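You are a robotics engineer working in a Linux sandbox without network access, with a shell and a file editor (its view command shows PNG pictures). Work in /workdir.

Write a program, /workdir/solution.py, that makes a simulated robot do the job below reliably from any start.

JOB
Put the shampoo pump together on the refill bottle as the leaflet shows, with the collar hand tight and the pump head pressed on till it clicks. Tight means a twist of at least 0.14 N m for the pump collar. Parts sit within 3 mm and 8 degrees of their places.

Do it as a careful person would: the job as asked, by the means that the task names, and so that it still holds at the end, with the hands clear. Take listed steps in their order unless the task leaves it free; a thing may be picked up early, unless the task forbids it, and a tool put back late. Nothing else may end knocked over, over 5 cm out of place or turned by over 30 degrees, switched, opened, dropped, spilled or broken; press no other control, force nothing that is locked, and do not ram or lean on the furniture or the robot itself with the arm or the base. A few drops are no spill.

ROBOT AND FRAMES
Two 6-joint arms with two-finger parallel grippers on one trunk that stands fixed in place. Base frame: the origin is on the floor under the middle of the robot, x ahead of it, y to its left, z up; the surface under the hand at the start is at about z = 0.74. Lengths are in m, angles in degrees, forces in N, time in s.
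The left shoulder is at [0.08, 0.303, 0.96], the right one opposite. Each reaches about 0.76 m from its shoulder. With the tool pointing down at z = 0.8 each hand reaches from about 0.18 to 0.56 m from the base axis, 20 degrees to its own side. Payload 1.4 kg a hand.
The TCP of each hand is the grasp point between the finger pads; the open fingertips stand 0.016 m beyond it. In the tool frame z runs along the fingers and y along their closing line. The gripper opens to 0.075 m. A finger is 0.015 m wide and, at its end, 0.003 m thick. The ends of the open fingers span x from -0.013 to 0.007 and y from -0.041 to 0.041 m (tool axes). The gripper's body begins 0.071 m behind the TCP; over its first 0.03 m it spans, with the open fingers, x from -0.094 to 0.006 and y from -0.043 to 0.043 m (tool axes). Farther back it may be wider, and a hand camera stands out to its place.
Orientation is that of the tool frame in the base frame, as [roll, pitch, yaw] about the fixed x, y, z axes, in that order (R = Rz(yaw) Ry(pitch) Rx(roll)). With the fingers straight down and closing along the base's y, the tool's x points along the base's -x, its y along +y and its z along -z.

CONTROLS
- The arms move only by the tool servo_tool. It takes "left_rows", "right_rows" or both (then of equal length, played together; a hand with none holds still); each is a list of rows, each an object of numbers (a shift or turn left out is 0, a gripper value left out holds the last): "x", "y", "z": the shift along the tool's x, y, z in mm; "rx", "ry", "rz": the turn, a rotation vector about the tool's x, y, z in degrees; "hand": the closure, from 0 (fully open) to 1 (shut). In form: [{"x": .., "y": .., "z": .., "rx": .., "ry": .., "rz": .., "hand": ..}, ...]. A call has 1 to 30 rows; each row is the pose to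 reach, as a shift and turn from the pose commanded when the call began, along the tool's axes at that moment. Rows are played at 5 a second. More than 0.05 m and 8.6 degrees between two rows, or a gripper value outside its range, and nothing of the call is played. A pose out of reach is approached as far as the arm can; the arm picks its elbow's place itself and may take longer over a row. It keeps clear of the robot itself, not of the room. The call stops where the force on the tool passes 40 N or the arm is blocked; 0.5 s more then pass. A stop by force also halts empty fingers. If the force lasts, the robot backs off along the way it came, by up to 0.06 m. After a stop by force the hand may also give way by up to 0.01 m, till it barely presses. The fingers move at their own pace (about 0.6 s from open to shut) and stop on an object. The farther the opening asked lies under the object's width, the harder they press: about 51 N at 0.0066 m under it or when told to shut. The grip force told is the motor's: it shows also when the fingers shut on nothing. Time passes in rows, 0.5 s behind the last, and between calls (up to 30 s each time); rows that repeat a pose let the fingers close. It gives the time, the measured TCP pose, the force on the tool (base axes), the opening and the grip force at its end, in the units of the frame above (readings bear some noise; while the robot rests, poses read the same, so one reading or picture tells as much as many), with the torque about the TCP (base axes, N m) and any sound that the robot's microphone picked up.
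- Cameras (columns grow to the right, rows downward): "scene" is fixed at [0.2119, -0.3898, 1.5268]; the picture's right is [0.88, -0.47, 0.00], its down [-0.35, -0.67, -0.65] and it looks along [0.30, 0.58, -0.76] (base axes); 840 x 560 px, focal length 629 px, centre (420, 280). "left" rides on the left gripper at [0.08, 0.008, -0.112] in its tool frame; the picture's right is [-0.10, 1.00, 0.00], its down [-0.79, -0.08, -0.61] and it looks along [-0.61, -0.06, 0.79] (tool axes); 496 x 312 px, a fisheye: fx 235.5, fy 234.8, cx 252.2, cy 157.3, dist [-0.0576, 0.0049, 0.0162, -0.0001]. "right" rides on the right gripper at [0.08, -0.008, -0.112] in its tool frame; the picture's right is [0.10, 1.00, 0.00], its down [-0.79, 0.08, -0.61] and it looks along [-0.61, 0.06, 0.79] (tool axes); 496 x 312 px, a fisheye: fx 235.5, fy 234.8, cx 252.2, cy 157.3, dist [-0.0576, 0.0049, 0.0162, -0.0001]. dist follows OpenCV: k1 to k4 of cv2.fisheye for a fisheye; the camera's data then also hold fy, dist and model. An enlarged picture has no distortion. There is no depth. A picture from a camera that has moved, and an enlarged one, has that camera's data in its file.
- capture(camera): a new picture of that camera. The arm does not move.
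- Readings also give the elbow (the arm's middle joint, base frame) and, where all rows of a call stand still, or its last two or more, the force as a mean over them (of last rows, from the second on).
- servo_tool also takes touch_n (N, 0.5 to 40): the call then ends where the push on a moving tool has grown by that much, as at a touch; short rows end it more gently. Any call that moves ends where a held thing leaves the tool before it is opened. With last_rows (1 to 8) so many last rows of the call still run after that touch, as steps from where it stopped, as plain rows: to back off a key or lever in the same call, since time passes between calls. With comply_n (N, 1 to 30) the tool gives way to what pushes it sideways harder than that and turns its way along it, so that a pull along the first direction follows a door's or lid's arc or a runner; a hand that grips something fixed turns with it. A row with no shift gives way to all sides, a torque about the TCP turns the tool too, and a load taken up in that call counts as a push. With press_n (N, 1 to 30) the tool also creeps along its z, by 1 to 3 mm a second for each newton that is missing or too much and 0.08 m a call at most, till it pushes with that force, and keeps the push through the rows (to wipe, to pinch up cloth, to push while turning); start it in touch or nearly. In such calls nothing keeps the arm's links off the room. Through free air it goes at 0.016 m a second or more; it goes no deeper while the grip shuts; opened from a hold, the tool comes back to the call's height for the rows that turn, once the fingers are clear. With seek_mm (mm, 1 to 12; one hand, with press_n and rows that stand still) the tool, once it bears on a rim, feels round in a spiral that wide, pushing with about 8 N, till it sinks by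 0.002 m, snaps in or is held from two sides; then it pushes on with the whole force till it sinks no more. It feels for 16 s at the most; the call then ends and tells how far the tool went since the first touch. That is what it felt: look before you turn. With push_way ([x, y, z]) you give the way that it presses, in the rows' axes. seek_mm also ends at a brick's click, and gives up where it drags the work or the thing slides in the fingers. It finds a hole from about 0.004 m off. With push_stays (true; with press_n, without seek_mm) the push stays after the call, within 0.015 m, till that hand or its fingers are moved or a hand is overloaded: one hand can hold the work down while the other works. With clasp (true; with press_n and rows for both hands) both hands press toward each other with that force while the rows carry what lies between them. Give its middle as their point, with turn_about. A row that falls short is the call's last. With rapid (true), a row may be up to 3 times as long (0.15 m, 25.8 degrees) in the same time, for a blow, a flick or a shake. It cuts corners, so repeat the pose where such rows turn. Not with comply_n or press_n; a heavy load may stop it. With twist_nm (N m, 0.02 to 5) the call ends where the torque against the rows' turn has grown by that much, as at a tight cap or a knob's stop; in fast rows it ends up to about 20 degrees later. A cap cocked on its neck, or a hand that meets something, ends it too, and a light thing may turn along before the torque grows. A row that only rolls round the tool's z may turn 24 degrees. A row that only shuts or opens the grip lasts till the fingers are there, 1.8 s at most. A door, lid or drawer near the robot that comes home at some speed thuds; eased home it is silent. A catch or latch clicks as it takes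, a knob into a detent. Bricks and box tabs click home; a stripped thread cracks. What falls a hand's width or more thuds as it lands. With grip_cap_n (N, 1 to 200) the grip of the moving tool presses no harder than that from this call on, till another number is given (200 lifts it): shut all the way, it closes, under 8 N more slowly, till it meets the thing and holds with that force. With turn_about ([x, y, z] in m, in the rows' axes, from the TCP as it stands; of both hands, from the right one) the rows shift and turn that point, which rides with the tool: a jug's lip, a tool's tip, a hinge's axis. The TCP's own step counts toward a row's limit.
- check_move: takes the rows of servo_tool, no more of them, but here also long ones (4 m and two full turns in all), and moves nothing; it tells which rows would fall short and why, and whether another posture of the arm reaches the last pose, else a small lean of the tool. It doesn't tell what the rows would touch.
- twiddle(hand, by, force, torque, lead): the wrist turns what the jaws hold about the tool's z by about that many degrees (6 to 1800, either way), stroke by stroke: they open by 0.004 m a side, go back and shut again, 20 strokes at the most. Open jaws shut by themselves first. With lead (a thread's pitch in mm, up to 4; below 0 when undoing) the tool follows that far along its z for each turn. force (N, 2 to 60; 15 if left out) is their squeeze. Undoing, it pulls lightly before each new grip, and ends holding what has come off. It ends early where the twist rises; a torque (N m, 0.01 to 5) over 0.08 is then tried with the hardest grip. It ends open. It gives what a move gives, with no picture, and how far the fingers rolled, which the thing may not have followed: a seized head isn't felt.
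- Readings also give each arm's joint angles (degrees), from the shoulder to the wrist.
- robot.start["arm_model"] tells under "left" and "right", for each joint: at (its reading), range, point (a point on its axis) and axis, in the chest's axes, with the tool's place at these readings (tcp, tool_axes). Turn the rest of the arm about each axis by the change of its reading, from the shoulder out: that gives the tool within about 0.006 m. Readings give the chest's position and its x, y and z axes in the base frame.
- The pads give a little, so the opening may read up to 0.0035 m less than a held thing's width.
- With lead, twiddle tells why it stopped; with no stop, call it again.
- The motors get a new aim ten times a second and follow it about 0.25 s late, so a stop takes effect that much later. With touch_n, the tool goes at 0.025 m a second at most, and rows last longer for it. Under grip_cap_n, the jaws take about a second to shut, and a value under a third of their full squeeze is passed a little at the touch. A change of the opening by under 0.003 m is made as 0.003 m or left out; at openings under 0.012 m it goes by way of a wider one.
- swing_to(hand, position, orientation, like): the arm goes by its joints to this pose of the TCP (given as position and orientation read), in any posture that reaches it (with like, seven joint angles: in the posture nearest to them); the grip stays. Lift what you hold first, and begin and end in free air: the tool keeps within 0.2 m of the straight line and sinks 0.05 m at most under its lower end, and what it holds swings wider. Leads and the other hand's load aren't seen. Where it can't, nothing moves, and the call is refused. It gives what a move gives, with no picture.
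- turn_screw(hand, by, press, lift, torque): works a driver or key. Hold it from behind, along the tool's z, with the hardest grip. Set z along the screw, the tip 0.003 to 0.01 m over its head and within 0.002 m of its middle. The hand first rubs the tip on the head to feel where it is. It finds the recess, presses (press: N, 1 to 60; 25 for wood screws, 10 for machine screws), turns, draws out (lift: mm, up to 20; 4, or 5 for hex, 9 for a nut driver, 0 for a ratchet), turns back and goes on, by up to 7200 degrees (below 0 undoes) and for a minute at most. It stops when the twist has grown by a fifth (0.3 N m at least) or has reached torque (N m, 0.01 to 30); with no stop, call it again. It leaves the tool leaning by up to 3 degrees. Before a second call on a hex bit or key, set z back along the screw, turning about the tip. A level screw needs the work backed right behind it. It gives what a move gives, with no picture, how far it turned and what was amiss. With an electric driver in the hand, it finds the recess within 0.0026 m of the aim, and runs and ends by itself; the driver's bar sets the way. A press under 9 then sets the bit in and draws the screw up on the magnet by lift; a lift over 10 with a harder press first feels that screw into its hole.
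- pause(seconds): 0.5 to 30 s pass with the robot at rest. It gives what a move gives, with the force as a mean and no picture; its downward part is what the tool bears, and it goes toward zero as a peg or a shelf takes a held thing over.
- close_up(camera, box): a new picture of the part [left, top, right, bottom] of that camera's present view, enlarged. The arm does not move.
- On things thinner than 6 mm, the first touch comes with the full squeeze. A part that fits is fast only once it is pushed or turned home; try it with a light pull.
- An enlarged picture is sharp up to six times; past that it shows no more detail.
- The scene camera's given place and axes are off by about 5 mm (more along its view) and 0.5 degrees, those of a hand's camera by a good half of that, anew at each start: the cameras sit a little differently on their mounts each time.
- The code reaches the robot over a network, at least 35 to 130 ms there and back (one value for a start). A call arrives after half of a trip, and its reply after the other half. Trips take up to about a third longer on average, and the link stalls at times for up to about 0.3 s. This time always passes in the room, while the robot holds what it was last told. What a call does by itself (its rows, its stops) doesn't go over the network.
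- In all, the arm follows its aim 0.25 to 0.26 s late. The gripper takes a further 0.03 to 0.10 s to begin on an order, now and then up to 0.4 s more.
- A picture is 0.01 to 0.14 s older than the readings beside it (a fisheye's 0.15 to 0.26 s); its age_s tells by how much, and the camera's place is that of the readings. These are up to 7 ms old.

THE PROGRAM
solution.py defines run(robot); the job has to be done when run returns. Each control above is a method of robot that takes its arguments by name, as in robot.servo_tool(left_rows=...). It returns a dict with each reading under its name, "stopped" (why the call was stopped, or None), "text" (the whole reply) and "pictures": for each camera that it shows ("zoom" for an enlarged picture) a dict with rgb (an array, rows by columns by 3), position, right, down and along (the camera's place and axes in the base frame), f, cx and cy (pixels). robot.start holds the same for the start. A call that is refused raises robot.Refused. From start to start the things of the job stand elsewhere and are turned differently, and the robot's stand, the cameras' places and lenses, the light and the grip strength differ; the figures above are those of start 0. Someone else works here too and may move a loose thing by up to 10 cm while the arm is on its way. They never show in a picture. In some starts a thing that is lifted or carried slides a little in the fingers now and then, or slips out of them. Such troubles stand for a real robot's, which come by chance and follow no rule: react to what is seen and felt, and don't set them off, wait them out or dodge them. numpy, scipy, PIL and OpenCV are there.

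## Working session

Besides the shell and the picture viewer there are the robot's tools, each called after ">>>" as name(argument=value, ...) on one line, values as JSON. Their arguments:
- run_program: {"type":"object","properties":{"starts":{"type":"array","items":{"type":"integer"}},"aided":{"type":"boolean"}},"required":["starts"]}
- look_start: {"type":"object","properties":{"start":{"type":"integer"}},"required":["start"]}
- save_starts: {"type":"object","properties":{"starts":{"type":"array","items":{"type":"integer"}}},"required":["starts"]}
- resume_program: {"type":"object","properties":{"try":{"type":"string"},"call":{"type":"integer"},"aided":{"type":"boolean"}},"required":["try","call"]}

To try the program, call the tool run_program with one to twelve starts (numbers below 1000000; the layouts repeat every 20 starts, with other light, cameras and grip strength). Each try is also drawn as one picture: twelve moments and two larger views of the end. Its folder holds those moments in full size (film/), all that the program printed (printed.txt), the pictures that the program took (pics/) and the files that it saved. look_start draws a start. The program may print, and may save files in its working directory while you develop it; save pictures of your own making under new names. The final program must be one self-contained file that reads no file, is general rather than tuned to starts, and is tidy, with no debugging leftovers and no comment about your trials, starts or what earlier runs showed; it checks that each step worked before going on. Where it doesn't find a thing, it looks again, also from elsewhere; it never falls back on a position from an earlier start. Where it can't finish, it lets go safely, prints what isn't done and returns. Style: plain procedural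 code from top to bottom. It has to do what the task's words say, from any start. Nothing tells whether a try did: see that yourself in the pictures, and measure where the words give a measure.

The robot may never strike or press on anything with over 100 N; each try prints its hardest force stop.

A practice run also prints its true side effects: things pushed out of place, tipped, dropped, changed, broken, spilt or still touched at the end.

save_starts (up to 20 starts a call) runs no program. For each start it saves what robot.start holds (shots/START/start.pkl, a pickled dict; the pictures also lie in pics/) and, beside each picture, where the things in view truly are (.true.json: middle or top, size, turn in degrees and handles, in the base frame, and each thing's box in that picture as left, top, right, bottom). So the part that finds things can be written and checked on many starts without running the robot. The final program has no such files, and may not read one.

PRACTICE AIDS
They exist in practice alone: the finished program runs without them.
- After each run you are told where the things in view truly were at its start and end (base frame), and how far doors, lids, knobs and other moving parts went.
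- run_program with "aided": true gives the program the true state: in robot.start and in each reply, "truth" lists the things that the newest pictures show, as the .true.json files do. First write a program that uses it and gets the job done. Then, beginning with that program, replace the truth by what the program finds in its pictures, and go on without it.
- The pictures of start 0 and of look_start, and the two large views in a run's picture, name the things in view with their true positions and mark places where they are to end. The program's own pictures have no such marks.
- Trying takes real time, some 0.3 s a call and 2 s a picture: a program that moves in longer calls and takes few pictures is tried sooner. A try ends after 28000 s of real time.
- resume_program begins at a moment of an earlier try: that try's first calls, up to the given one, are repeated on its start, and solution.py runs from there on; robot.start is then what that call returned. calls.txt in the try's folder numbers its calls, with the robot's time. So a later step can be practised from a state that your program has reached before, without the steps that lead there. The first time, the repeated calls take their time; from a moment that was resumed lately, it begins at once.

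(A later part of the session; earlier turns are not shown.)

```bash
cd /workdir && ls src dev runs | head -120 && wc -l src/*.py && cat src/a_base.py src/c_shape.py src/d_models.py
```

```text
dev:
all.sh
b1.py
b2.py
ba.py
ba2.py
ba3.py
ba4.py
cal005.pkl
cal005b.pkl
dyn.py
e1.py
e2.py
e3.py
e4.py
f4.py
fake.py
fit1.py
fr.pkl
fr.py
geo.py
geo2.py
hook.py
kin.py
leaf.py
lib.py
m1.py
m10.py
m2.py
m3.py
m4.py
m5.py
m6.py
m7.pkl
m7.py
m8.pkl
m8.py
m9.py
mkcal.py
mont.py
mv.py
p1.py
p2.pkl
p2.py
p3.py
p4.py
p5.py
p6.py
p7.py
p8.py
p9.py
q1.py
q2.py
q3.py
q4.py
q5.py
s0.py
s1.py
s2.py
s3.py
s4.py
s5.py
s6.py
s7.py
s8.py
sheet.py
t1.py
t2.py
t3.py
t4.py
t5.py
t6.py
x_a.py
x_b.py
x_survey.py
x_tips.py

runs:
002_start0
003_start0
004_start0
004_start1
004_start2
004_start3
005_start0
005_start1
005_start2
005_start3
006_start0
006_start1
006_start2
006_start3
007_start0
008_start0
008_start1
008_start2
008_start3
009_start0
009_start1
009_start2
009_start3
009_start4
009_start5
009_start6
009_start7
009_start8
009_start9
010_start10
010_start11
010_start12
010_start13
010_start14
010_start15
010_start16
010_start17
010_start18
010_start19
011_start0
011_start1
011_start10
   174 src/a_base.py
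   131 src/c_shape.py
    65 src/d_models.py
   158 src/e_fit.py
   195 src/f_robot.py
   121 src/h_calib.py
   247 src/i_find.py
   328 src/j_plan.py
    56 src/k_survey.py
   203 src/l_look.py
   242 src/m_hands.py
   154 src/n_job.py
  2074 total
"""Assemble the shampoo pump on its refill bottle. Lengths are in mm, angles in degrees."""
import collections
import functools
import itertools

import cv2
import numpy as np
from scipy.ndimage import map_coordinates
from scipy.sparse import coo_matrix
from scipy.sparse.csgraph import connected_components
from scipy.spatial import ConvexHull
from scipy.spatial.transform import Rotation

RAD = np.pi / 180
UP = np.array([0.0, 0.0, 1.0])
TABLE = 740.0


# ---------------------------------------------------------------- poses

def rot(vector):
    return Rotation.from_rotvec(np.asarray(vector, float) * RAD).as_matrix()


def rotvec(R):
    return Rotation.from_matrix(R[..., :3, :3]).as_rotvec() / RAD


def pose(R=np.eye(3), p=(0, 0, 0)):
    T = np.eye(4)
    T[:3, :3], T[:3, 3] = R[:3, :3], p
    return T


def shift(x=0.0, y=0.0, z=0.0):
    return pose(p=(x, y, z))


def turn(axis, angle):
    i, j = (axis + 1) % 3, (axis + 2) % 3
    T = np.eye(4)
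    T[i, i] = T[j, j] = np.cos(angle * RAD)
    T[j, i] = np.sin(angle * RAD)
    T[i, j] = -T[j, i]
    return T


def rx(angle):
    return turn(0, angle)


def ry(angle):
    return turn(1, angle)


def rz(angle):
    return turn(2, angle)


def inv(T):
    return pose(T[:3, :3].T, -T[:3, :3].T @ T[:3, 3])


def at(T, points):
    return np.asarray(points, float) @ T[:3, :3].T + T[:3, 3]


def norm(v):
    return np.sqrt(np.einsum("...i,...i", v, v))


def unit(v):
    v = np.asarray(v, float)
    return v / np.maximum(norm(v), 1e-9)[..., None]


def angle_between(a, b):
    return np.degrees(np.arccos(np.clip(unit(a) @ unit(b), -1, 1)))


def tipping(a, b):
    """The shortest rotation that takes direction a to direction b."""
    return rot(unit(np.cross(a, b) + [1e-9, 0, 0]) * angle_between(a, b))


def moved(T, frame, step):
    """T after a shift and a turn that are given in the axes of frame, about its origin."""
    return frame @ pose(rot(step[3:]), step[:3]) @ inv(frame) @ T


def nudged(T, step):
    """T after a shift and a turn about its own origin, in base axes."""
    return moved(T, shift(*T[:3, 3]), step)


def gap(A, B):
    """The step that nudges A onto B."""
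    return np.r_[B[:3, 3] - A[:3, 3], rotvec(B[:3, :3] @ A[:3, :3].T)]


def heading(v):
    return np.degrees(np.arctan2(v[1], v[0]))


def wrap(angle):
    return (angle + 180) % 360 - 180


# ---------------------------------------------------------------- arms

SIDE = {"left": 1, "right": -1}
OTHER = {"left": "right", "right": "left"}
LOW = np.array([-148.0, -88, 2, -88, 2, -118])
HIGH = np.array([173.0, 118, 175, 88, 178, 118])
SHOULDER, UPPER_ARM, FOREARM, ELBOW_BEND, WRIST = 20.0, 264.0, 252.3, 13.76, 74.0
HAND = np.array([44.0, 0, 166.3])
FLEX = np.array([0, 0.04, 0.15, 0.25, 0.55, 0])  # degrees of give per N m of weight


def chain(hand, q):
    """The tool pose at the joint angles q, with a point on each joint and its axis."""
    s = SIDE[hand]
    j1 = shift(60, 300 * s, 960) @ rz(-s * q[0])
    j2 = j1 @ shift(SHOULDER) @ ry(q[1])
    j3 = j2 @ shift(z=UPPER_ARM) @ ry(q[2] - ELBOW_BEND)
    j4 = j3 @ shift(z=FOREARM) @ ry(q[3] + ELBOW_BEND)
    j5 = j4 @ shift(z=WRIST) @ rx(-s * (q[4] - 90))
    j6 = j5 @ rz(-s * q[5])
    points = np.array([j[:3, 3] for j in (j1, j2, j3, j4, j5, j6)])
    axes = np.array([-s * UP, j2[:3, 1], j2[:3, 1], j2[:3, 1], -s * j5[:3, 0], -s * j6[:3, 2]])
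    return j6 @ shift(*HAND), points, axes


def forward(hand, q):
    return chain(hand, q)[0]


def inverse(hand, T):
    """Joint angles for the tool pose T, or None where it is out of reach."""
    s = SIDE[hand]
    w = at(T, -HAND) - [60, 300 * s, 960]
    swing = heading(w)
    z = rz(-swing)[:3, :3] @ T[:3, 2]
    pitch = np.degrees(np.arctan2(z[0], z[2])) % 360
    lean = np.degrees(np.arcsin(np.clip(z[1], -1, 1)))
    out = np.hypot(w[0], w[1]) - SHOULDER - WRIST * np.sin(pitch * RAD)
    up = w[2] - WRIST * np.cos(pitch * RAD)
    c = (out ** 2 + up ** 2 - UPPER_ARM ** 2 - FOREARM ** 2) / (2 * UPPER_ARM * FOREARM)
    if abs(c) > 1:
        return None
    elbow = np.arccos(c)
    q2 = np.degrees(np.arctan2(out, up) - np.arctan2(FOREARM * np.sin(elbow), UPPER_ARM + FOREARM * c))
    q3 = np.degrees(elbow) + ELBOW_BEND
    roll = heading((rz(swing) @ ry(pitch) @ rx(-lean))[:3, :3].T @ T[:3, 0])
    return np.array([-s * swing, q2, q3, pitch - q2 - q3, 90 + s * lean, -s * roll])


def sag(hand, q):
    """How far the arm's own weight bends each joint past its motor."""
    T, points, axes = chain(hand, q)
    centres = np.vstack([(points[1:4] + points[2:5]) / 2, at(T, [[-44, 0, -140], [-40, 0, -90]])])
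    weights = np.array([11.8, 9.8, 4.4, 3.9, 3.9]) * np.triu(np.ones((6, 5)), -1)
    lever = (weights @ centres - weights.sum(1)[:, None] * points) / 1000
    return FLEX * (lever[:, 0] * axes[:, 1] - lever[:, 1] * axes[:, 0])


def read_pose(reply, hand):
    R = Rotation.from_euler("xyz", reply[hand + "_orientation"], degrees=True).as_matrix()
    return pose(R, np.array(reply[hand + "_position"]) * 1000)


def read_joints(reply, hand):
    return np.delete(np.array(reply[hand + "_joint angles"], float), 2)



# ---------------------------------------------------------------- shapes

CELL = 0.25


def box(low, high):
    return np.array(list(itertools.product(*zip(low, high))), float)


def disc(radius, z, x=0.0, y=0.0, count=16):
    a = np.linspace(0, 2 * np.pi, count, endpoint=False)
    return np.c_[x + radius * np.cos(a), y + radius * np.sin(a), np.full(count, z)]


def stud(radius, low, high, x, y):
    return np.vstack([disc(radius, z, x, y, 10) for z in (low, high)])


def skin(corners, spacing):
    """Points spread over the faces of a convex block."""
    points = []
    for a, b, c in corners[ConvexHull(corners).simplices]:
        n = int(max(norm(b - a), norm(c - a), norm(c - b)) / spacing) + 1
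        points += [a + (i * (b - a) + j * (c - a)) / n for i in range(n + 1) for j in range(n + 1 - i)]
    points = np.array(points)
    return np.vstack([corners, points[np.unique((points // spacing), axis=0, return_index=True)[1]]])


def solid(colour, profile=(), blocks=(), spacing=1.5, wiry=False):
    """A body made of a closed (radius, height) profile turned about z and of convex blocks.

    Its edges are listed as rows of point, tangent and the normals of the two faces that meet there.
    """
    ring = np.array(profile, float).reshape(-1, 2)
    body = {"profile": ring, "normals": unit(np.roll(ring, -1, 0) - ring)[:, ::-1] * [1, -1],
            "planes": [], "spacing": spacing, "colour": colour, "wiry": wiry}
    body["pieces"] = [np.vstack([disc(*a), disc(*b)]) for a, b in zip(ring, ring[1:]) if a[1] != b[1]] + list(blocks)
    edges = []
    for (r, z), before, after in zip(ring, np.roll(body["normals"], 1, 0), body["normals"]):
        a = np.linspace(0, 2 * np.pi, int(2 * np.pi * r / spacing), endpoint=False)
        out = np.c_[np.cos(a), np.sin(a), 0 * a]
        edges.append(np.stack([out * r + UP * z, np.cross(UP, out), out * before[0] + UP * before[1],
                               out * after[0] + UP * after[1]], 1))
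    if len(ring):
        body["field"] = profile_field(ring)
    for corners in blocks:
        hull = ConvexHull(corners)
        normals = hull.equations[:, :3]
        body["planes"].append(np.unique(hull.equations.round(4), axis=0))
        for face, k in np.ndindex(hull.neighbors.shape):
            other = hull.neighbors[face, k]
            if face < other and normals[face] @ normals[other] < 0.9999:
                a, b = hull.points[np.delete(hull.simplices[face], k)]
                edges.append([[p, unit(b - a), normals[face], normals[other]] for p in dots(a, b, spacing)])
    edges = np.concatenate(edges)
    body["edges"] = edges[distance(body, edges[:, 0] + 0.4 * (edges[:, 2] + edges[:, 3])) > 0.1]
    body["middle"] = (edges[:, 0].min(0) + edges[:, 0].max(0)) / 2
    body["half"] = abs(np.vstack(body["pieces"]) - body["middle"]).max(0)
    body["radius"] = norm(edges[:, 0] - body["middle"]).max()
    return body


def dots(a, b, spacing):
    count = max(int(norm(b - a) / spacing + 0.5), 1)
    return a + (np.arange(count)[:, None] + 0.5) / count * (b - a)


def profile_field(ring):
    """Signed distances to a profile on a grid that reaches 5 mm beyond it."""
    r, z = np.meshgrid(np.arange(0, ring[:, 0].max() + 5, CELL), np.arange(-5, ring[:, 1].max() + 5, CELL))
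    grid = np.stack([r, z], -1)
    nearest, inside = np.full(r.shape, np.inf), np.zeros(r.shape, bool)
    for a, b in zip(ring, np.roll(ring, -1, 0)):
        if a[0] or b[0]:
            t = np.clip((grid - a) @ (b - a) / ((b - a) @ (b - a)), 0, 1)
            nearest = np.minimum(nearest, norm(grid - a - t[..., None] * (b - a)))
        if a[1] != b[1]:
            inside ^= ((a[1] > z) != (b[1] > z)) & (r < a[0] + (z - a[1]) * (b[0] - a[0]) / (b[1] - a[1]))
    return np.where(inside, -nearest, nearest)


def distance(body, points):
    """Signed distance from points in the body's frame to the body."""
    d = np.full(points.shape[:-1], np.inf)
    if "field" in body:
        r, z = np.hypot(points[..., 0], points[..., 1]) / CELL, (points[..., 2] + 5) / CELL
        rows, columns = body["field"].shape
        i, j = np.minimum(np.maximum(z, 0), rows - 1), np.minimum(r, columns - 1)
        d = body["field"][(i + 0.5).astype(int), (j + 0.5).astype(int)] + 0.9 * CELL * np.hypot(z - i, r - j)
    for planes in body["planes"]:
        d = np.minimum(d, (points @ planes[:, :3].T + planes[:, 3]).max(-1))
    return d


def outline(body, eye):
    """The edges that face an eye in the body's frame: points, tangents, outward ways, and which are contours."""
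    point, tangent, first, second = body["edges"].transpose(1, 0, 2)
    sight = unit(eye - point)
    a, b = (sight * first).sum(1), (sight * second).sum(1)
    contour = (a > 0) != (b > 0)
    keep = contour | ((np.minimum(a, b) > 0.2) & ((first * second).sum(1) < 0.8))
    rows = [(point[keep], tangent[keep], (first + second)[keep], contour[keep])]
    ring, away = body["profile"], np.hypot(eye[0], eye[1])
    for start, end, (out, up) in zip(ring, np.roll(ring, -1, 0), body["normals"]):
        c = (out * start[0] + up * (start[1] - eye[2])) / (out * away + 1e-9)
        if out > 0.05 and abs(c) < 1:
            along = dots(start, end, body["spacing"])
            for a in heading(eye) * RAD + np.arccos(c) * np.array([-1, 1]):
                frame, ones = np.array([[np.cos(a), np.sin(a), 0], UP]), np.ones((len(along), 1))
                rows.append((along @ frame, ones * ([-up, out] @ frame), ones * ([out, up] @ frame), ones[:, 0] > 0))
    return [np.concatenate(column) for column in zip(*rows)]


def hidden(points, eye, body, T, margin):
    """Which points have the body at T, grown by margin, between them and the eye."""
    points, eye = at(inv(T), points), at(inv(T), eye)
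    way, length = unit(eye - points), norm(eye - points)
    nearest = ((body["middle"] - points) * way).sum(1)
    half = (body["radius"] + max(margin, 0)) ** 2 - norm(body["middle"] - points) ** 2 + nearest ** 2
    half = np.sqrt(np.maximum(half, 0))
    t, end = np.maximum(nearest - half, 0.7), np.minimum(nearest + half, length)
    blocked = np.zeros(len(points), bool)
    live = np.flatnonzero(t < end)
    while len(live):
        d = distance(body, points[live] + t[live, None] * way[live]) - margin
        blocked[live[d < 0]] = True
        t[live] += np.maximum(d, 1.2)
        live = live[(d >= 0) & (t[live] < end[live])]
    return blocked


# ---------------------------------------------------------------- the things and the grippers

def sphere(radius, height):
    return [(radius * np.sin(a * RAD) * (a < 180), height - radius * np.cos(a * RAD)) for a in range(0, 181, 20)]


# Each body stands on z = 0 the way up that it is built in. The nozzle, and the bottle's label turned by 90, face x.
VALVE_BOARD = [box((-85, -75, 0), (85, 75, 8)), box((-15.5, 25, 7), (15.5, 56, 80))]
PLUNGER_BOARD = [box((-80, -75, 0), (80, 75, 8))]
BODIES = {
    "bottle": solid("amber", [(0, 0), (26.5, 0), (28.6, 2.5), (28.6, 84), (27.6, 89.4), (22.4, 98), (18.5, 104.3),
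                              (18.5, 122), (16.3, 122), (16.3, 3), (0, 3)], spacing=2.5),
    "seal": solid("red", [(12.7, 0), (14.2, 0), (15.6, 1.4), (15.6, 6), (18.5, 6), (18.5, 11), (13.7, 11),
                          (12.7, 10)]),
    "barrel": solid("white", [(0, 0), (2.4, 0), (3.5, 1), (3.5, 69), (9, 69), (12.25, 74), (12.25, 119), (18.3, 119),
                              (18.3, 123), (13, 123), (13, 131), (11, 131), (9.9, 129.8), (9.9, 75), (0, 75)]),
    "ball": solid("black", sphere(6.5, 6.5)),
    "spring": solid("white", [(0, 0), (8.9, 0), (8.9, 29.8), (0, 29.8)], wiry=True),
    "piston": solid("blue", [(0, 0), (7.8, 0), (9, 1.2), (9, 11), (8, 11.7), (5.9, 11.7), (5.9, 48.5), (4.5, 50),
                             (0, 50)]),
    "collar": solid("black", [(20, 0), (22.9, 0), (22.9, 30.5), (22, 33.3), (21, 35.5), (6.6, 35.5), (6.6, 32.3),
                              (20, 32.3)]),
    "head": solid("black", [(6.2, 0), (10.4, 0), (10.4, 12.4), (14, 12.4), (14, 21.8), (12, 24), (0, 24), (0, 12),
                            (6.2, 12)], [box((12, -4, 14), (46, 4, 21)), box((39.5, -2.2, 8), (44, 2.2, 15))]),
    "valve board": solid("pine", blocks=VALVE_BOARD + [stud(6, 7, 16, 56, 32), stud(11.5, 7, 12, -51, -39)], spacing=8),
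    "plunger board": solid("pine", blocks=PLUNGER_BOARD + [stud(6, 7, 16, -22, -42), stud(15, 7, 16, -43, 40)],
                           spacing=8),
}
for thing in BODIES.values():
    thing["skin"] = skin(np.vstack(thing["pieces"]), 7)
# What a camera makes out of a lying thing. Of the mirror-bright ball, that is the patch where it reflects the room.
LOOKS = {**BODIES, "ball": solid("grey", sphere(4.6, 8.9), spacing=1),
         "valve board": solid("pine", blocks=VALVE_BOARD, spacing=5),
         "plunger board": solid("pine", blocks=PLUNGER_BOARD, spacing=5)}
POST = solid("pine", blocks=VALVE_BOARD[1:], spacing=8)
PARTS = ["seal", "barrel", "ball", "spring", "piston", "collar", "head"]
BOARDS = ["valve board", "plunger board"]
LABEL = 71.0  # how far the label reaches round the bottle to either side of its middle
DECK = solid("black", blocks=[box((-80, -415, TABLE), (162, 415, 893))], spacing=100)  # what the arms stand on

OPEN = 75.0
# A finger's cross-sections in the tool frame: z, x from and to, thickness.
SECTIONS = [(15.5, -4.2, 4.4, 0.8), (14, -5.4, 6.1, 2.5), (-0.5, -18.3, 6.1, 5.1), (-12.5, -31, 6, 7.4),
            (-32.5, -51, 9.5, 13), (-48, -80, 13, 22), (-53, -94, 15, 27), (-64, -94, 15, 27)]


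def finger_blocks(side):
    cuts = [[(x, side * y, z) for x in (low, high) for y in (0, thick)] for z, low, high, thick in SECTIONS]
    return [np.array(sum(cuts[a:b], []), float) for a, b in ((0, 3), (2, 4), (3, 5), (4, 6), (5, 8))]


CUBE = np.array([15.5, 23, 15.5])
PALM_BLOCKS = [box((-94, -45, -88), (8, 45, -62)), stud(31, -170, -86, -44, 0), box((-96, -25, -122), (-70, 25, -86))]
CAMERA_BLOCKS = [box((-20, -14, -130), (78, 14, -114)), at(shift(87, 0, -121.5) @ ry(-37.5), box(-CUBE, CUBE))]
PALM = solid("black", blocks=PALM_BLOCKS, spacing=20)
CAMERA = solid("black", blocks=CAMERA_BLOCKS, spacing=20)
FINGERS = {side: solid("black", blocks=finger_blocks(side), spacing=6) for side in (-1, 1)}
FINGERTIPS = {side: solid("black", blocks=finger_blocks(side)[:2], spacing=0.6) for side in (-1, 1)}
for fingertip in FINGERTIPS.values():
    fingertip["edges"] = fingertip["edges"][fingertip["edges"][:, 0, 2] > -5]
PALM_SKIN = np.vstack([skin(block, 14) for block in PALM_BLOCKS + CAMERA_BLOCKS])
FINGER_SKIN = np.vstack([skin(block, spacing) for block, spacing in zip(finger_blocks(1), (3, 5, 7, 10, 12))])
TIPS = shift(z=12)
```

```bash
cd /workdir && cat src/j_plan.py
```

```text
# ---------------------------------------------------------------- keeping clear

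LIMBS = [solid("white", blocks=[stud(radius, -30, length + 30, 0, 0)], spacing=100)
         for radius, length in ((48, UPPER_ARM), (45, FOREARM), (40, WRIST), (33, 70))]
GIVE = 3.0  # fingertips may come this much closer to the table and the boards than to anything else
BOUNDS = np.array([[60, -560, TABLE - GIVE], [760, 640, 1500]])
REST = np.array([5.0, 9, 105, 80, 90, 0])


def joints(hand, q):
    """Where the shoulder, the elbow, the two wrist joints and the wrist's motor are."""
    _, points, axes = chain(hand, q + arms[hand]["offset"])
    return at(arms[hand]["base"], [*points[1:5], points[4] + 62 * SIDE[hand] * axes[4]])


def limbs(hand, q, margin):
    ends = joints(hand, q)
    return [(body, pose(tipping(UP, b - a), a), margin) for body, a, b in zip(LIMBS, ends, ends[1:])]


def arm_bodies(hand, q, opening, margin=7.0):
    T = true_pose(hand, q)
    return gripper(T, opening, margin) + [(CAMERA, T, margin)] + limbs(hand, q, margin)


def things(*skipped):
    """The bodies that stand in the way, leaving out the named ones."""
    return [(BODIES[name], shift(z=-GIVE * (name in BOARDS)) @ T, 0)
            for name, T in places.items() if name not in skipped] + list(fixed.values())


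def obstacles(hand, *skipped):
    """What a hand has to keep clear of, leaving out the named things."""
    other = OTHER[hand]
    loads = [(BODIES[name], tool(other) @ H, 0) for name, H in arms[other]["holds"].items() if name not in skipped]
    return things(*skipped) + loads + arm_bodies(other, arms[other]["q"], arms[other]["opening"])


def shell(*openings):
    """Points on a gripper whose jaws stand at these openings."""
    fingers = np.vstack([FINGER_SKIN + [0, opening / 2, 0] for opening in openings])
    return np.vstack([fingers, fingers * [1, -1, 1], PALM_SKIN])


def room(points, bodies, spare=0.0, most=8.0):
    """The least distance, up to most, from points to bodies, less what each point is to have to spare."""
    spare, columns = spare + np.zeros(len(points)), points.T.copy()
    low, high = (columns - spare).min(1), (columns + spare).max(1)
    for body, T, margin in bodies:
        middle, reach = at(T, body["middle"]), abs(T[:3, :3]) @ body["half"] + margin + max(most, 0)
        if (middle - reach < high).all() and (middle + reach > low).all():
            near = (abs(columns - middle[:, None]) - reach[:, None]).max(0) < spare
            if near.any():
                most = min(most, (distance(body, at(inv(T), points[near])) - spare[near]).min() - margin)
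    return most


def clearance(hand, q, points, bodies, most=8.0):
    """The room round an arm at q that carries these points. Those far from the fingertips need more of it."""
    T, ends = true_pose(hand, q), joints(hand, q)
    spare = 0.035 * np.hypot(points[:, 0], points[:, 2] - 12)
    points = at(T, points)
    columns = points.T.copy()
    most = min(most, *((columns - spare).min(1) - BOUNDS[0]), *(BOUNDS[1] - columns.max(1)))
    most = min(most, ends[:, 2].min() - 46 - TABLE)
    if abs(q[3]) > 70 or abs(q[4] - 90) > 45:
        most = room(at(T, CAMERA_BLOCKS[1]), limbs(hand, q, -15)[:3], 0, most)
    if most > 0:
        most = room(points, bodies, spare, most)
    return room(np.vstack([np.linspace(ends[1], ends[2], 7), ends[3:]]), bodies, 50, most)


def laden(hand):
    """Points on a gripper and on what it holds."""
    loads = [at(H, BODIES[name]["skin"]) for name, H in arms[hand]["holds"].items()]
    return np.vstack([shell(arms[hand]["opening"]), *loads])


def raised(T, away):
    return shift(z=away) @ T


def drawn(T, away):
    """The jaws at T, drawn back along the fingers."""
    return T @ shift(z=-away)


def backed(T, away):
    """The jaws at T, drawn back as nearly upward as can be without a move along their closing line."""
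    return shift(*away * unit(UP - T[:3, 1] * T[2, 1])) @ T


def route(hand, goal):
    """Joint angles to pass through on a clear way to the goal, or None."""
    start, points, bodies, rng = arms[hand]["q"], laden(hand), obstacles(hand), np.random.default_rng(0)
    ends = [(true_pose(hand, q)[:3, 3], clearance(hand, q, points, bodies, 20) - 1.5) for q in (start, goal)]

    def passable(q):
        p = true_pose(hand, q)[:3, 3]
        return clearance(hand, q, points, bodies, 20) > min(16, *(free + 0.1 * norm(p - end) for end, free in ends))

    @functools.cache
    def clear(i, j):
        rows = sweep(hand, nodes[i], nodes[j], 0.6)
        return all(passable(rows[k]) for k in rng.permutation(len(rows)))

    nodes = [start, goal]
    if clear(0, 1):
        return [goal]
    extra = [joints_for(hand, back(true_pose(hand, q), away))
             for q in nodes for away in (30, 70, 120) for back in (raised, drawn)]
    extra += [start + (goal - start) * t - [0, back, 0, 0, 0, 0] for t in (0, 0.5, 1) for back in (8, 20)] + [REST]
    extra += [start + (goal - start) * rng.random() + rng.normal([0, -10, 0, 0, 0, 0], 20) for _ in range(50)]
    nodes += [q for q in extra if q is not None and (q > LOW + 2).all() and (q < HIGH - 2).all() and passable(q)]
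    effort = norm((np.array(nodes)[:, None] - nodes) * [1, 1, 1, 0.6, 0.5, 0.4]) + 5
    ways = [list(itertools.pairwise((0, *via, 1))) for count in (1, 2, 3)
            for via in itertools.permutations(range(2, min(len(nodes), 70 if count < 3 else 22)), count)]
    for way in sorted(ways, key=lambda way: sum(effort[leg] for leg in way)):
        if all(clear(*leg) for leg in (way[0], way[-1], *way)):
            return [nodes[j] for _, j in way]
    return None


# ---------------------------------------------------------------- choosing grasps

FORCE = {"bottle": 35, "seal": 8, "barrel": 25, "ball": 8, "spring": 8, "piston": 12, "collar": 20, "head": 25}
# Where a thing may be taken: the height on it, its width there, and how far out on the fingers.
SPOTS = {"bottle": [(113, 37, 8)], "seal": [(8.5, 37, 12)], "ball": [(6.5, 13, 11.5)], "spring": [(23, 17.8, 10)],
         "barrel": [(88, 24.5, 7), (96, 24.5, 7), (103, 24.5, 7), (109, 24.5, 8), (127, 26, 12)],
         "piston": [(41, 11.8, 11.5)], "collar": [(22, 45.8, 7)], "head": [(17.5, 28, 10)]}
# Where it may also be taken to be passed on to the other hand.
PASSING_SPOTS = {"seal": [(3.5, 31.2, 13)], "barrel": [(81, 24.5, 9)], "ball": [], "spring": [(7, 17.8, 10)],
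                 "piston": [(20, 11.8, 11.5)], "collar": [(12, 45.8, 7)], "head": [(5, 20.8, 11.5)]}
# For each part: what it is lined up with, and the heights of its foot over the bottle's foot at which it begins
# to fit closely, at which it may be let go at the most, and at which it comes to rest.
Seat = collections.namedtuple("Seat", "base entry drop height")
SEATS = {"seal": Seat("bottle", 122, 119.5, 116), "barrel": Seat("seal", 58, 52, 8),
         "ball": Seat("barrel", 139, 146, 80.5), "spring": Seat("barrel", 139, 133, 95),
         "piston": Seat("barrel", 139, 132, 125), "collar": Seat("barrel", 143, 120, 117),
         "head": Seat("piston", 175, 172, 163)}
TIGHT = 107.0  # the height of the collar's foot when it is screwed home
AZIMUTHS = np.arange(0, 360, 15)
# A hand, the pose of its jaws in a thing's frame, the thing's width there, and how wide the jaws open for it.
Grasp = collections.namedtuple("Grasp", "hand pose width opening")


def stack_top():
    return max(at(places[name], BODIES[name]["skin"])[:, 2].max() for name in built)


def free_hands():
    return [hand for hand in SIDE if not arms[hand]["holds"]]


def grip_pose(height, lean, out):
    """The jaws in a thing's frame, closing across its axis and leaning from it."""
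    return shift(z=height) @ ry(180 + lean) @ shift(1, 0, -out)


def hover(name):
    """How far back from its grasp the jaws wait, clear of a thing."""
    return 85.0 if name == "bottle" and "piston" in built else 50.0


def strain(q):
    """A penalty for joint angles close to their ends, or with the arm stretched out."""
    return ramp(np.minimum(q - LOW, HIGH - q), 14, 2).sum() + 2 * ramp(q[2], 55, 25)


def rating(hand, poses, points, bodies, least):
    """The room that a hand has through these poses, up to 8, less its strain; -99 where that is under least."""
    free, postures = 8, []
    for T in poses[::-1]:
        postures.append(joints_for(hand, T, 3))
        if postures[-1] is None:
            return -99
    for q in postures[::-1]:
        if (free := clearance(hand, q, points, bodies, free)) < least:
            return -99
    return free - max(map(strain, postures))


def lowest(name, G, width):
    """The lowest height to which a part held at G can be brought, with room for the jaws to open."""
    points, bodies = shell(width + 0.6, width + 7), [(BODIES[part], places[part], 0) for part in built]
    heights = np.arange(SEATS[name].height, SEATS[name].drop + 15, 1.5)
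    return next((z for z in heights if room(at(places["bottle"] @ shift(z=z) @ G, points), bodies) > -0.6), np.inf)


def grasps(name, spots, leans):
    """The grasps that a thing's own shape allows: the jaws in its frame at azimuth 0, the width, and the azimuths."""
    own = [(BODIES[part], inv(places[name]) @ places[part], 0) for part in (built if name in built else [name])]
    for (height, width, out), lean in itertools.product(spots, leans):
        G, points = grip_pose(height, lean, out), shell(width + 4)
        fits = [room(at(rz(a) @ G, points), own) > 1.6 for a in (AZIMUTHS if name in ("head", "bottle") else [0])]
        if any(fits):
            yield G, width, np.broadcast_to(fits, AZIMUTHS.shape)


def ways_to_take(hand, name, T, G, width, allowed):
    """For each azimuth, how well a hand can take a thing at T, and how wide it should open for it."""
    bodies, results = obstacles(hand, *(built if name in built else [name])), []
    for azimuth, allow in zip(AZIMUTHS, allowed):
        best, P = (-99, 0), T @ rz(azimuth) @ G
        if allow and P[2, 2] < -0.25 and joints_for(hand, P, 3) is not None:
            poses = [backed(P, away) for away in (0, 12, 28, hover(name))]
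            for play in (8, 5.5, 3.5):
                if best[0] < play - 1:
                    opening = min(width + 2 * play, OPEN)
                    value = rating(hand, poses, shell(opening, width), bodies, 1)
                    if value > best[0]:
                        own = room(np.vstack([at(P, shell(opening)) for P in poses[:3]]), [(BODIES[name], T, 0)])
                        best = max(best, (min(value, own) if own > 2 else -99, opening))
        results.append(best)
    return np.array(results).T


def ways_to_leave(hand, name, goal, G, width, spare=2.9):
    """For each azimuth, how well a hand can bring a thing down to its goal and leave it there."""
    low, high = 0, hover(name)
    if name in SEATS:
        if (height := lowest(name, G, width)) > SEATS[name].drop - spare:
            return np.full(len(AZIMUTHS), -99.0)
        low, high = height - SEATS[name].height, stack_top() + 12 - goal[2, 3]
    bodies, points = things(name, *built), shell(width + 20)
    heights = (low, (low + high) / 2, max(high, low + 30))
    return np.array([rating(hand, [shift(z=up) @ goal @ rz(azimuth) @ G for up in heights], points, bodies, 4)
                     for azimuth in AZIMUTHS]) - low / 10 - 3 * (1 + G[2, 2])


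def stances(name):
    """The poses that a lying thing may be taken to have: the spring is the same at both ends."""
    return [places[name]] + [places[name] @ shift(z=2 * BODIES[name]["middle"][2]) @ rx(180)] * (name == "spring")


def choose_grasp(name, goal):
    """The best grasp for taking a thing straight to a goal, with its rating and the stance that it goes with."""
    options, keyed = [(-99, None, None)], name in ("head", "bottle")
    spots = [(places["collar"][2, 3] - TABLE + 18, 45.8, 8)] if name in built and "collar" in built else SPOTS[name]
    for (G, width, allowed), hand, T in itertools.product(grasps(name, spots, range(-110, 111, 10)), free_hands(),
                                                          stances(name)):
        here, openings = ways_to_take(hand, name, T, G, width, allowed)
        if here.max() > -50:
            there = ways_to_leave(hand, name, goal, G, width)
            score = here + (there if keyed else there.max())
            k = score.argmax()
            options.append((score[k], Grasp(hand, rz(AZIMUTHS[k]) @ G, width, openings[k]), T))
    return max(options, key=lambda option: option[0])


def meeting_poses(hand, rng):
    """Easy poses of a hand in the free air between the two arms."""
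    poses = [pose(R, rng.uniform([290, -130, 900], [470, 130, 1080])) for R in Rotation.random(2500, rng).as_matrix()]
    return [T for T in poses if joints_for(hand, T, 12) is not None]


def meeting(name, giving, taking, poses):
    """The best of these poses for one hand to hold a thing out to the other, with its rating."""
    giver, taker, step, options = giving.hand, taking.hand, inv(giving.pose) @ taking.pose, [(-99, None)]
    carried = np.vstack([shell(giving.width + 14), at(inv(giving.pose), BODIES[name]["skin"])])
    for T in [T for T in poses if joints_for(taker, T @ step, 10) is not None][:12]:
        first, second = joints_for(giver, T), joints_for(taker, T @ step)
        bodies = things(name) + [(body, P, 15) for body, P, _ in things(name)]
        given = rating(giver, [T, drawn(T, 50)], carried, bodies + limbs(taker, second, 15), 4)
        taken = rating(taker, [T @ step, drawn(T @ step, 50)], shell(taking.opening), bodies + limbs(giver, first, 15), 4)
        options.append((given + taken - (norm(first - REST) + norm(second - REST)) / 60, T))
    return max(options, key=lambda option: option[0])


def choose_handover(name, goal):
    """The best way to take a thing in one hand and pass it to the other, which brings it to the goal.

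    Returns its rating, the two grasps, the stance that they go with, and where the first hand holds the thing out.
    """
    rng, pairs = np.random.default_rng(0), []
    takers = {hand: [] for hand in SIDE}
    for (G, width, allowed), hand in itertools.product(grasps(name, SPOTS[name], range(-110, 111, 10)), SIDE):
        there = ways_to_leave(hand, name, goal, G, width)
        there = np.where(allowed, there if name == "head" else there.max(), -99)
        takers[hand] += [(value, Grasp(hand, rz(azimuth) @ G, width, width + 16))
                         for value, azimuth in zip(there, AZIMUTHS) if value > -50]
    loose = list(grasps(name, SPOTS[name] + PASSING_SPOTS[name], range(-180, 180, 15)))
    for (G, width, allowed), hand, T in itertools.product(loose, SIDE, stances(name)):
        for here, opening, azimuth in zip(*ways_to_take(hand, name, T, G, width, allowed), AZIMUTHS):
            if here > -50:
                giving = Grasp(hand, rz(azimuth) @ G, width, opening)
                pairs += [(here + there + rng.normal(0, 2), here + there, giving, taking, T)
                          for there, taking in takers[OTHER[hand]]]
    poses, options = {hand: meeting_poses(hand, rng) for hand in SIDE}, [(-99, None, None, None, None)]
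    for _, value, giving, taking, T in sorted(pairs, key=lambda pair: -pair[0])[:3000]:
        bodies = gripper(giving.pose, giving.width + 10, 6) + gripper(giving.pose, giving.width, 6)
        points = at(taking.pose, shell(taking.opening, taking.width))
        free = room(points, bodies + [(CAMERA, giving.pose, 6)])
        if free > 2 and room(at(drawn(taking.pose, 20), shell(taking.opening)), bodies) > 2:
            ease_of_it, P = meeting(name, giving, taking, poses[giving.hand])
            options.append((value + 1.5 * free + ease_of_it, giving, taking, T, P))
            if sum(option[0] > -50 for option in options) > 30:
                break
    return max(options, key=lambda option: option[0])


def collar_grip(azimuth):
    """The pose of the jaws that turn the collar, at an azimuth in the base frame."""
    return pose(rz(azimuth), places["collar"][:3, 3]) @ grip_pose(24, 0, 6)


def choose_hold():
    """How one hand holds the bottle while the other turns the collar.

    Returns a rating, the grasp on the bottle, and the azimuths from which and to which a stroke may go.
    """
    foot, azimuths, options = places["bottle"][:3, 3], np.arange(0, 720, 10), [(-99, None, 0, 0)]
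    for hand, lean, azimuth in itertools.product(SIDE, (72, 64), range(0, 360, 5)):
        T = pose(rz(azimuth), foot) @ grip_pose(80, lean, 9)
        held = rating(hand, [backed(T, away) for away in (0, 40, 85)], shell(OPEN), things(*built), 1)
        if held > -50:
            bodies = things(*built) + arm_bodies(hand, joints_for(hand, T), 57)
            ok = [rating(OTHER[hand], [shift(z=up) @ collar_grip(a) for up in (TIGHT - SEATS["collar"].height, 40)],
                         shell(62), bodies, 3) > -50 for a in azimuths[:36]] * 2
            runs = [[a for a, _ in run] for good, run in itertools.groupby(zip(azimuths, ok), lambda x: x[1]) if good]
            run = max(runs, key=len, default=[0])
            span, middle = min(run[-1] - run[0], 160), (run[0] + run[-1]) / 2
            if span >= 30:
                options.append((held + span / 15, Grasp(hand, inv(places["bottle"]) @ T, 57.2, OPEN),
                                middle + span / 2, middle - span / 2))
    return max(options, key=lambda option: option[0])
```

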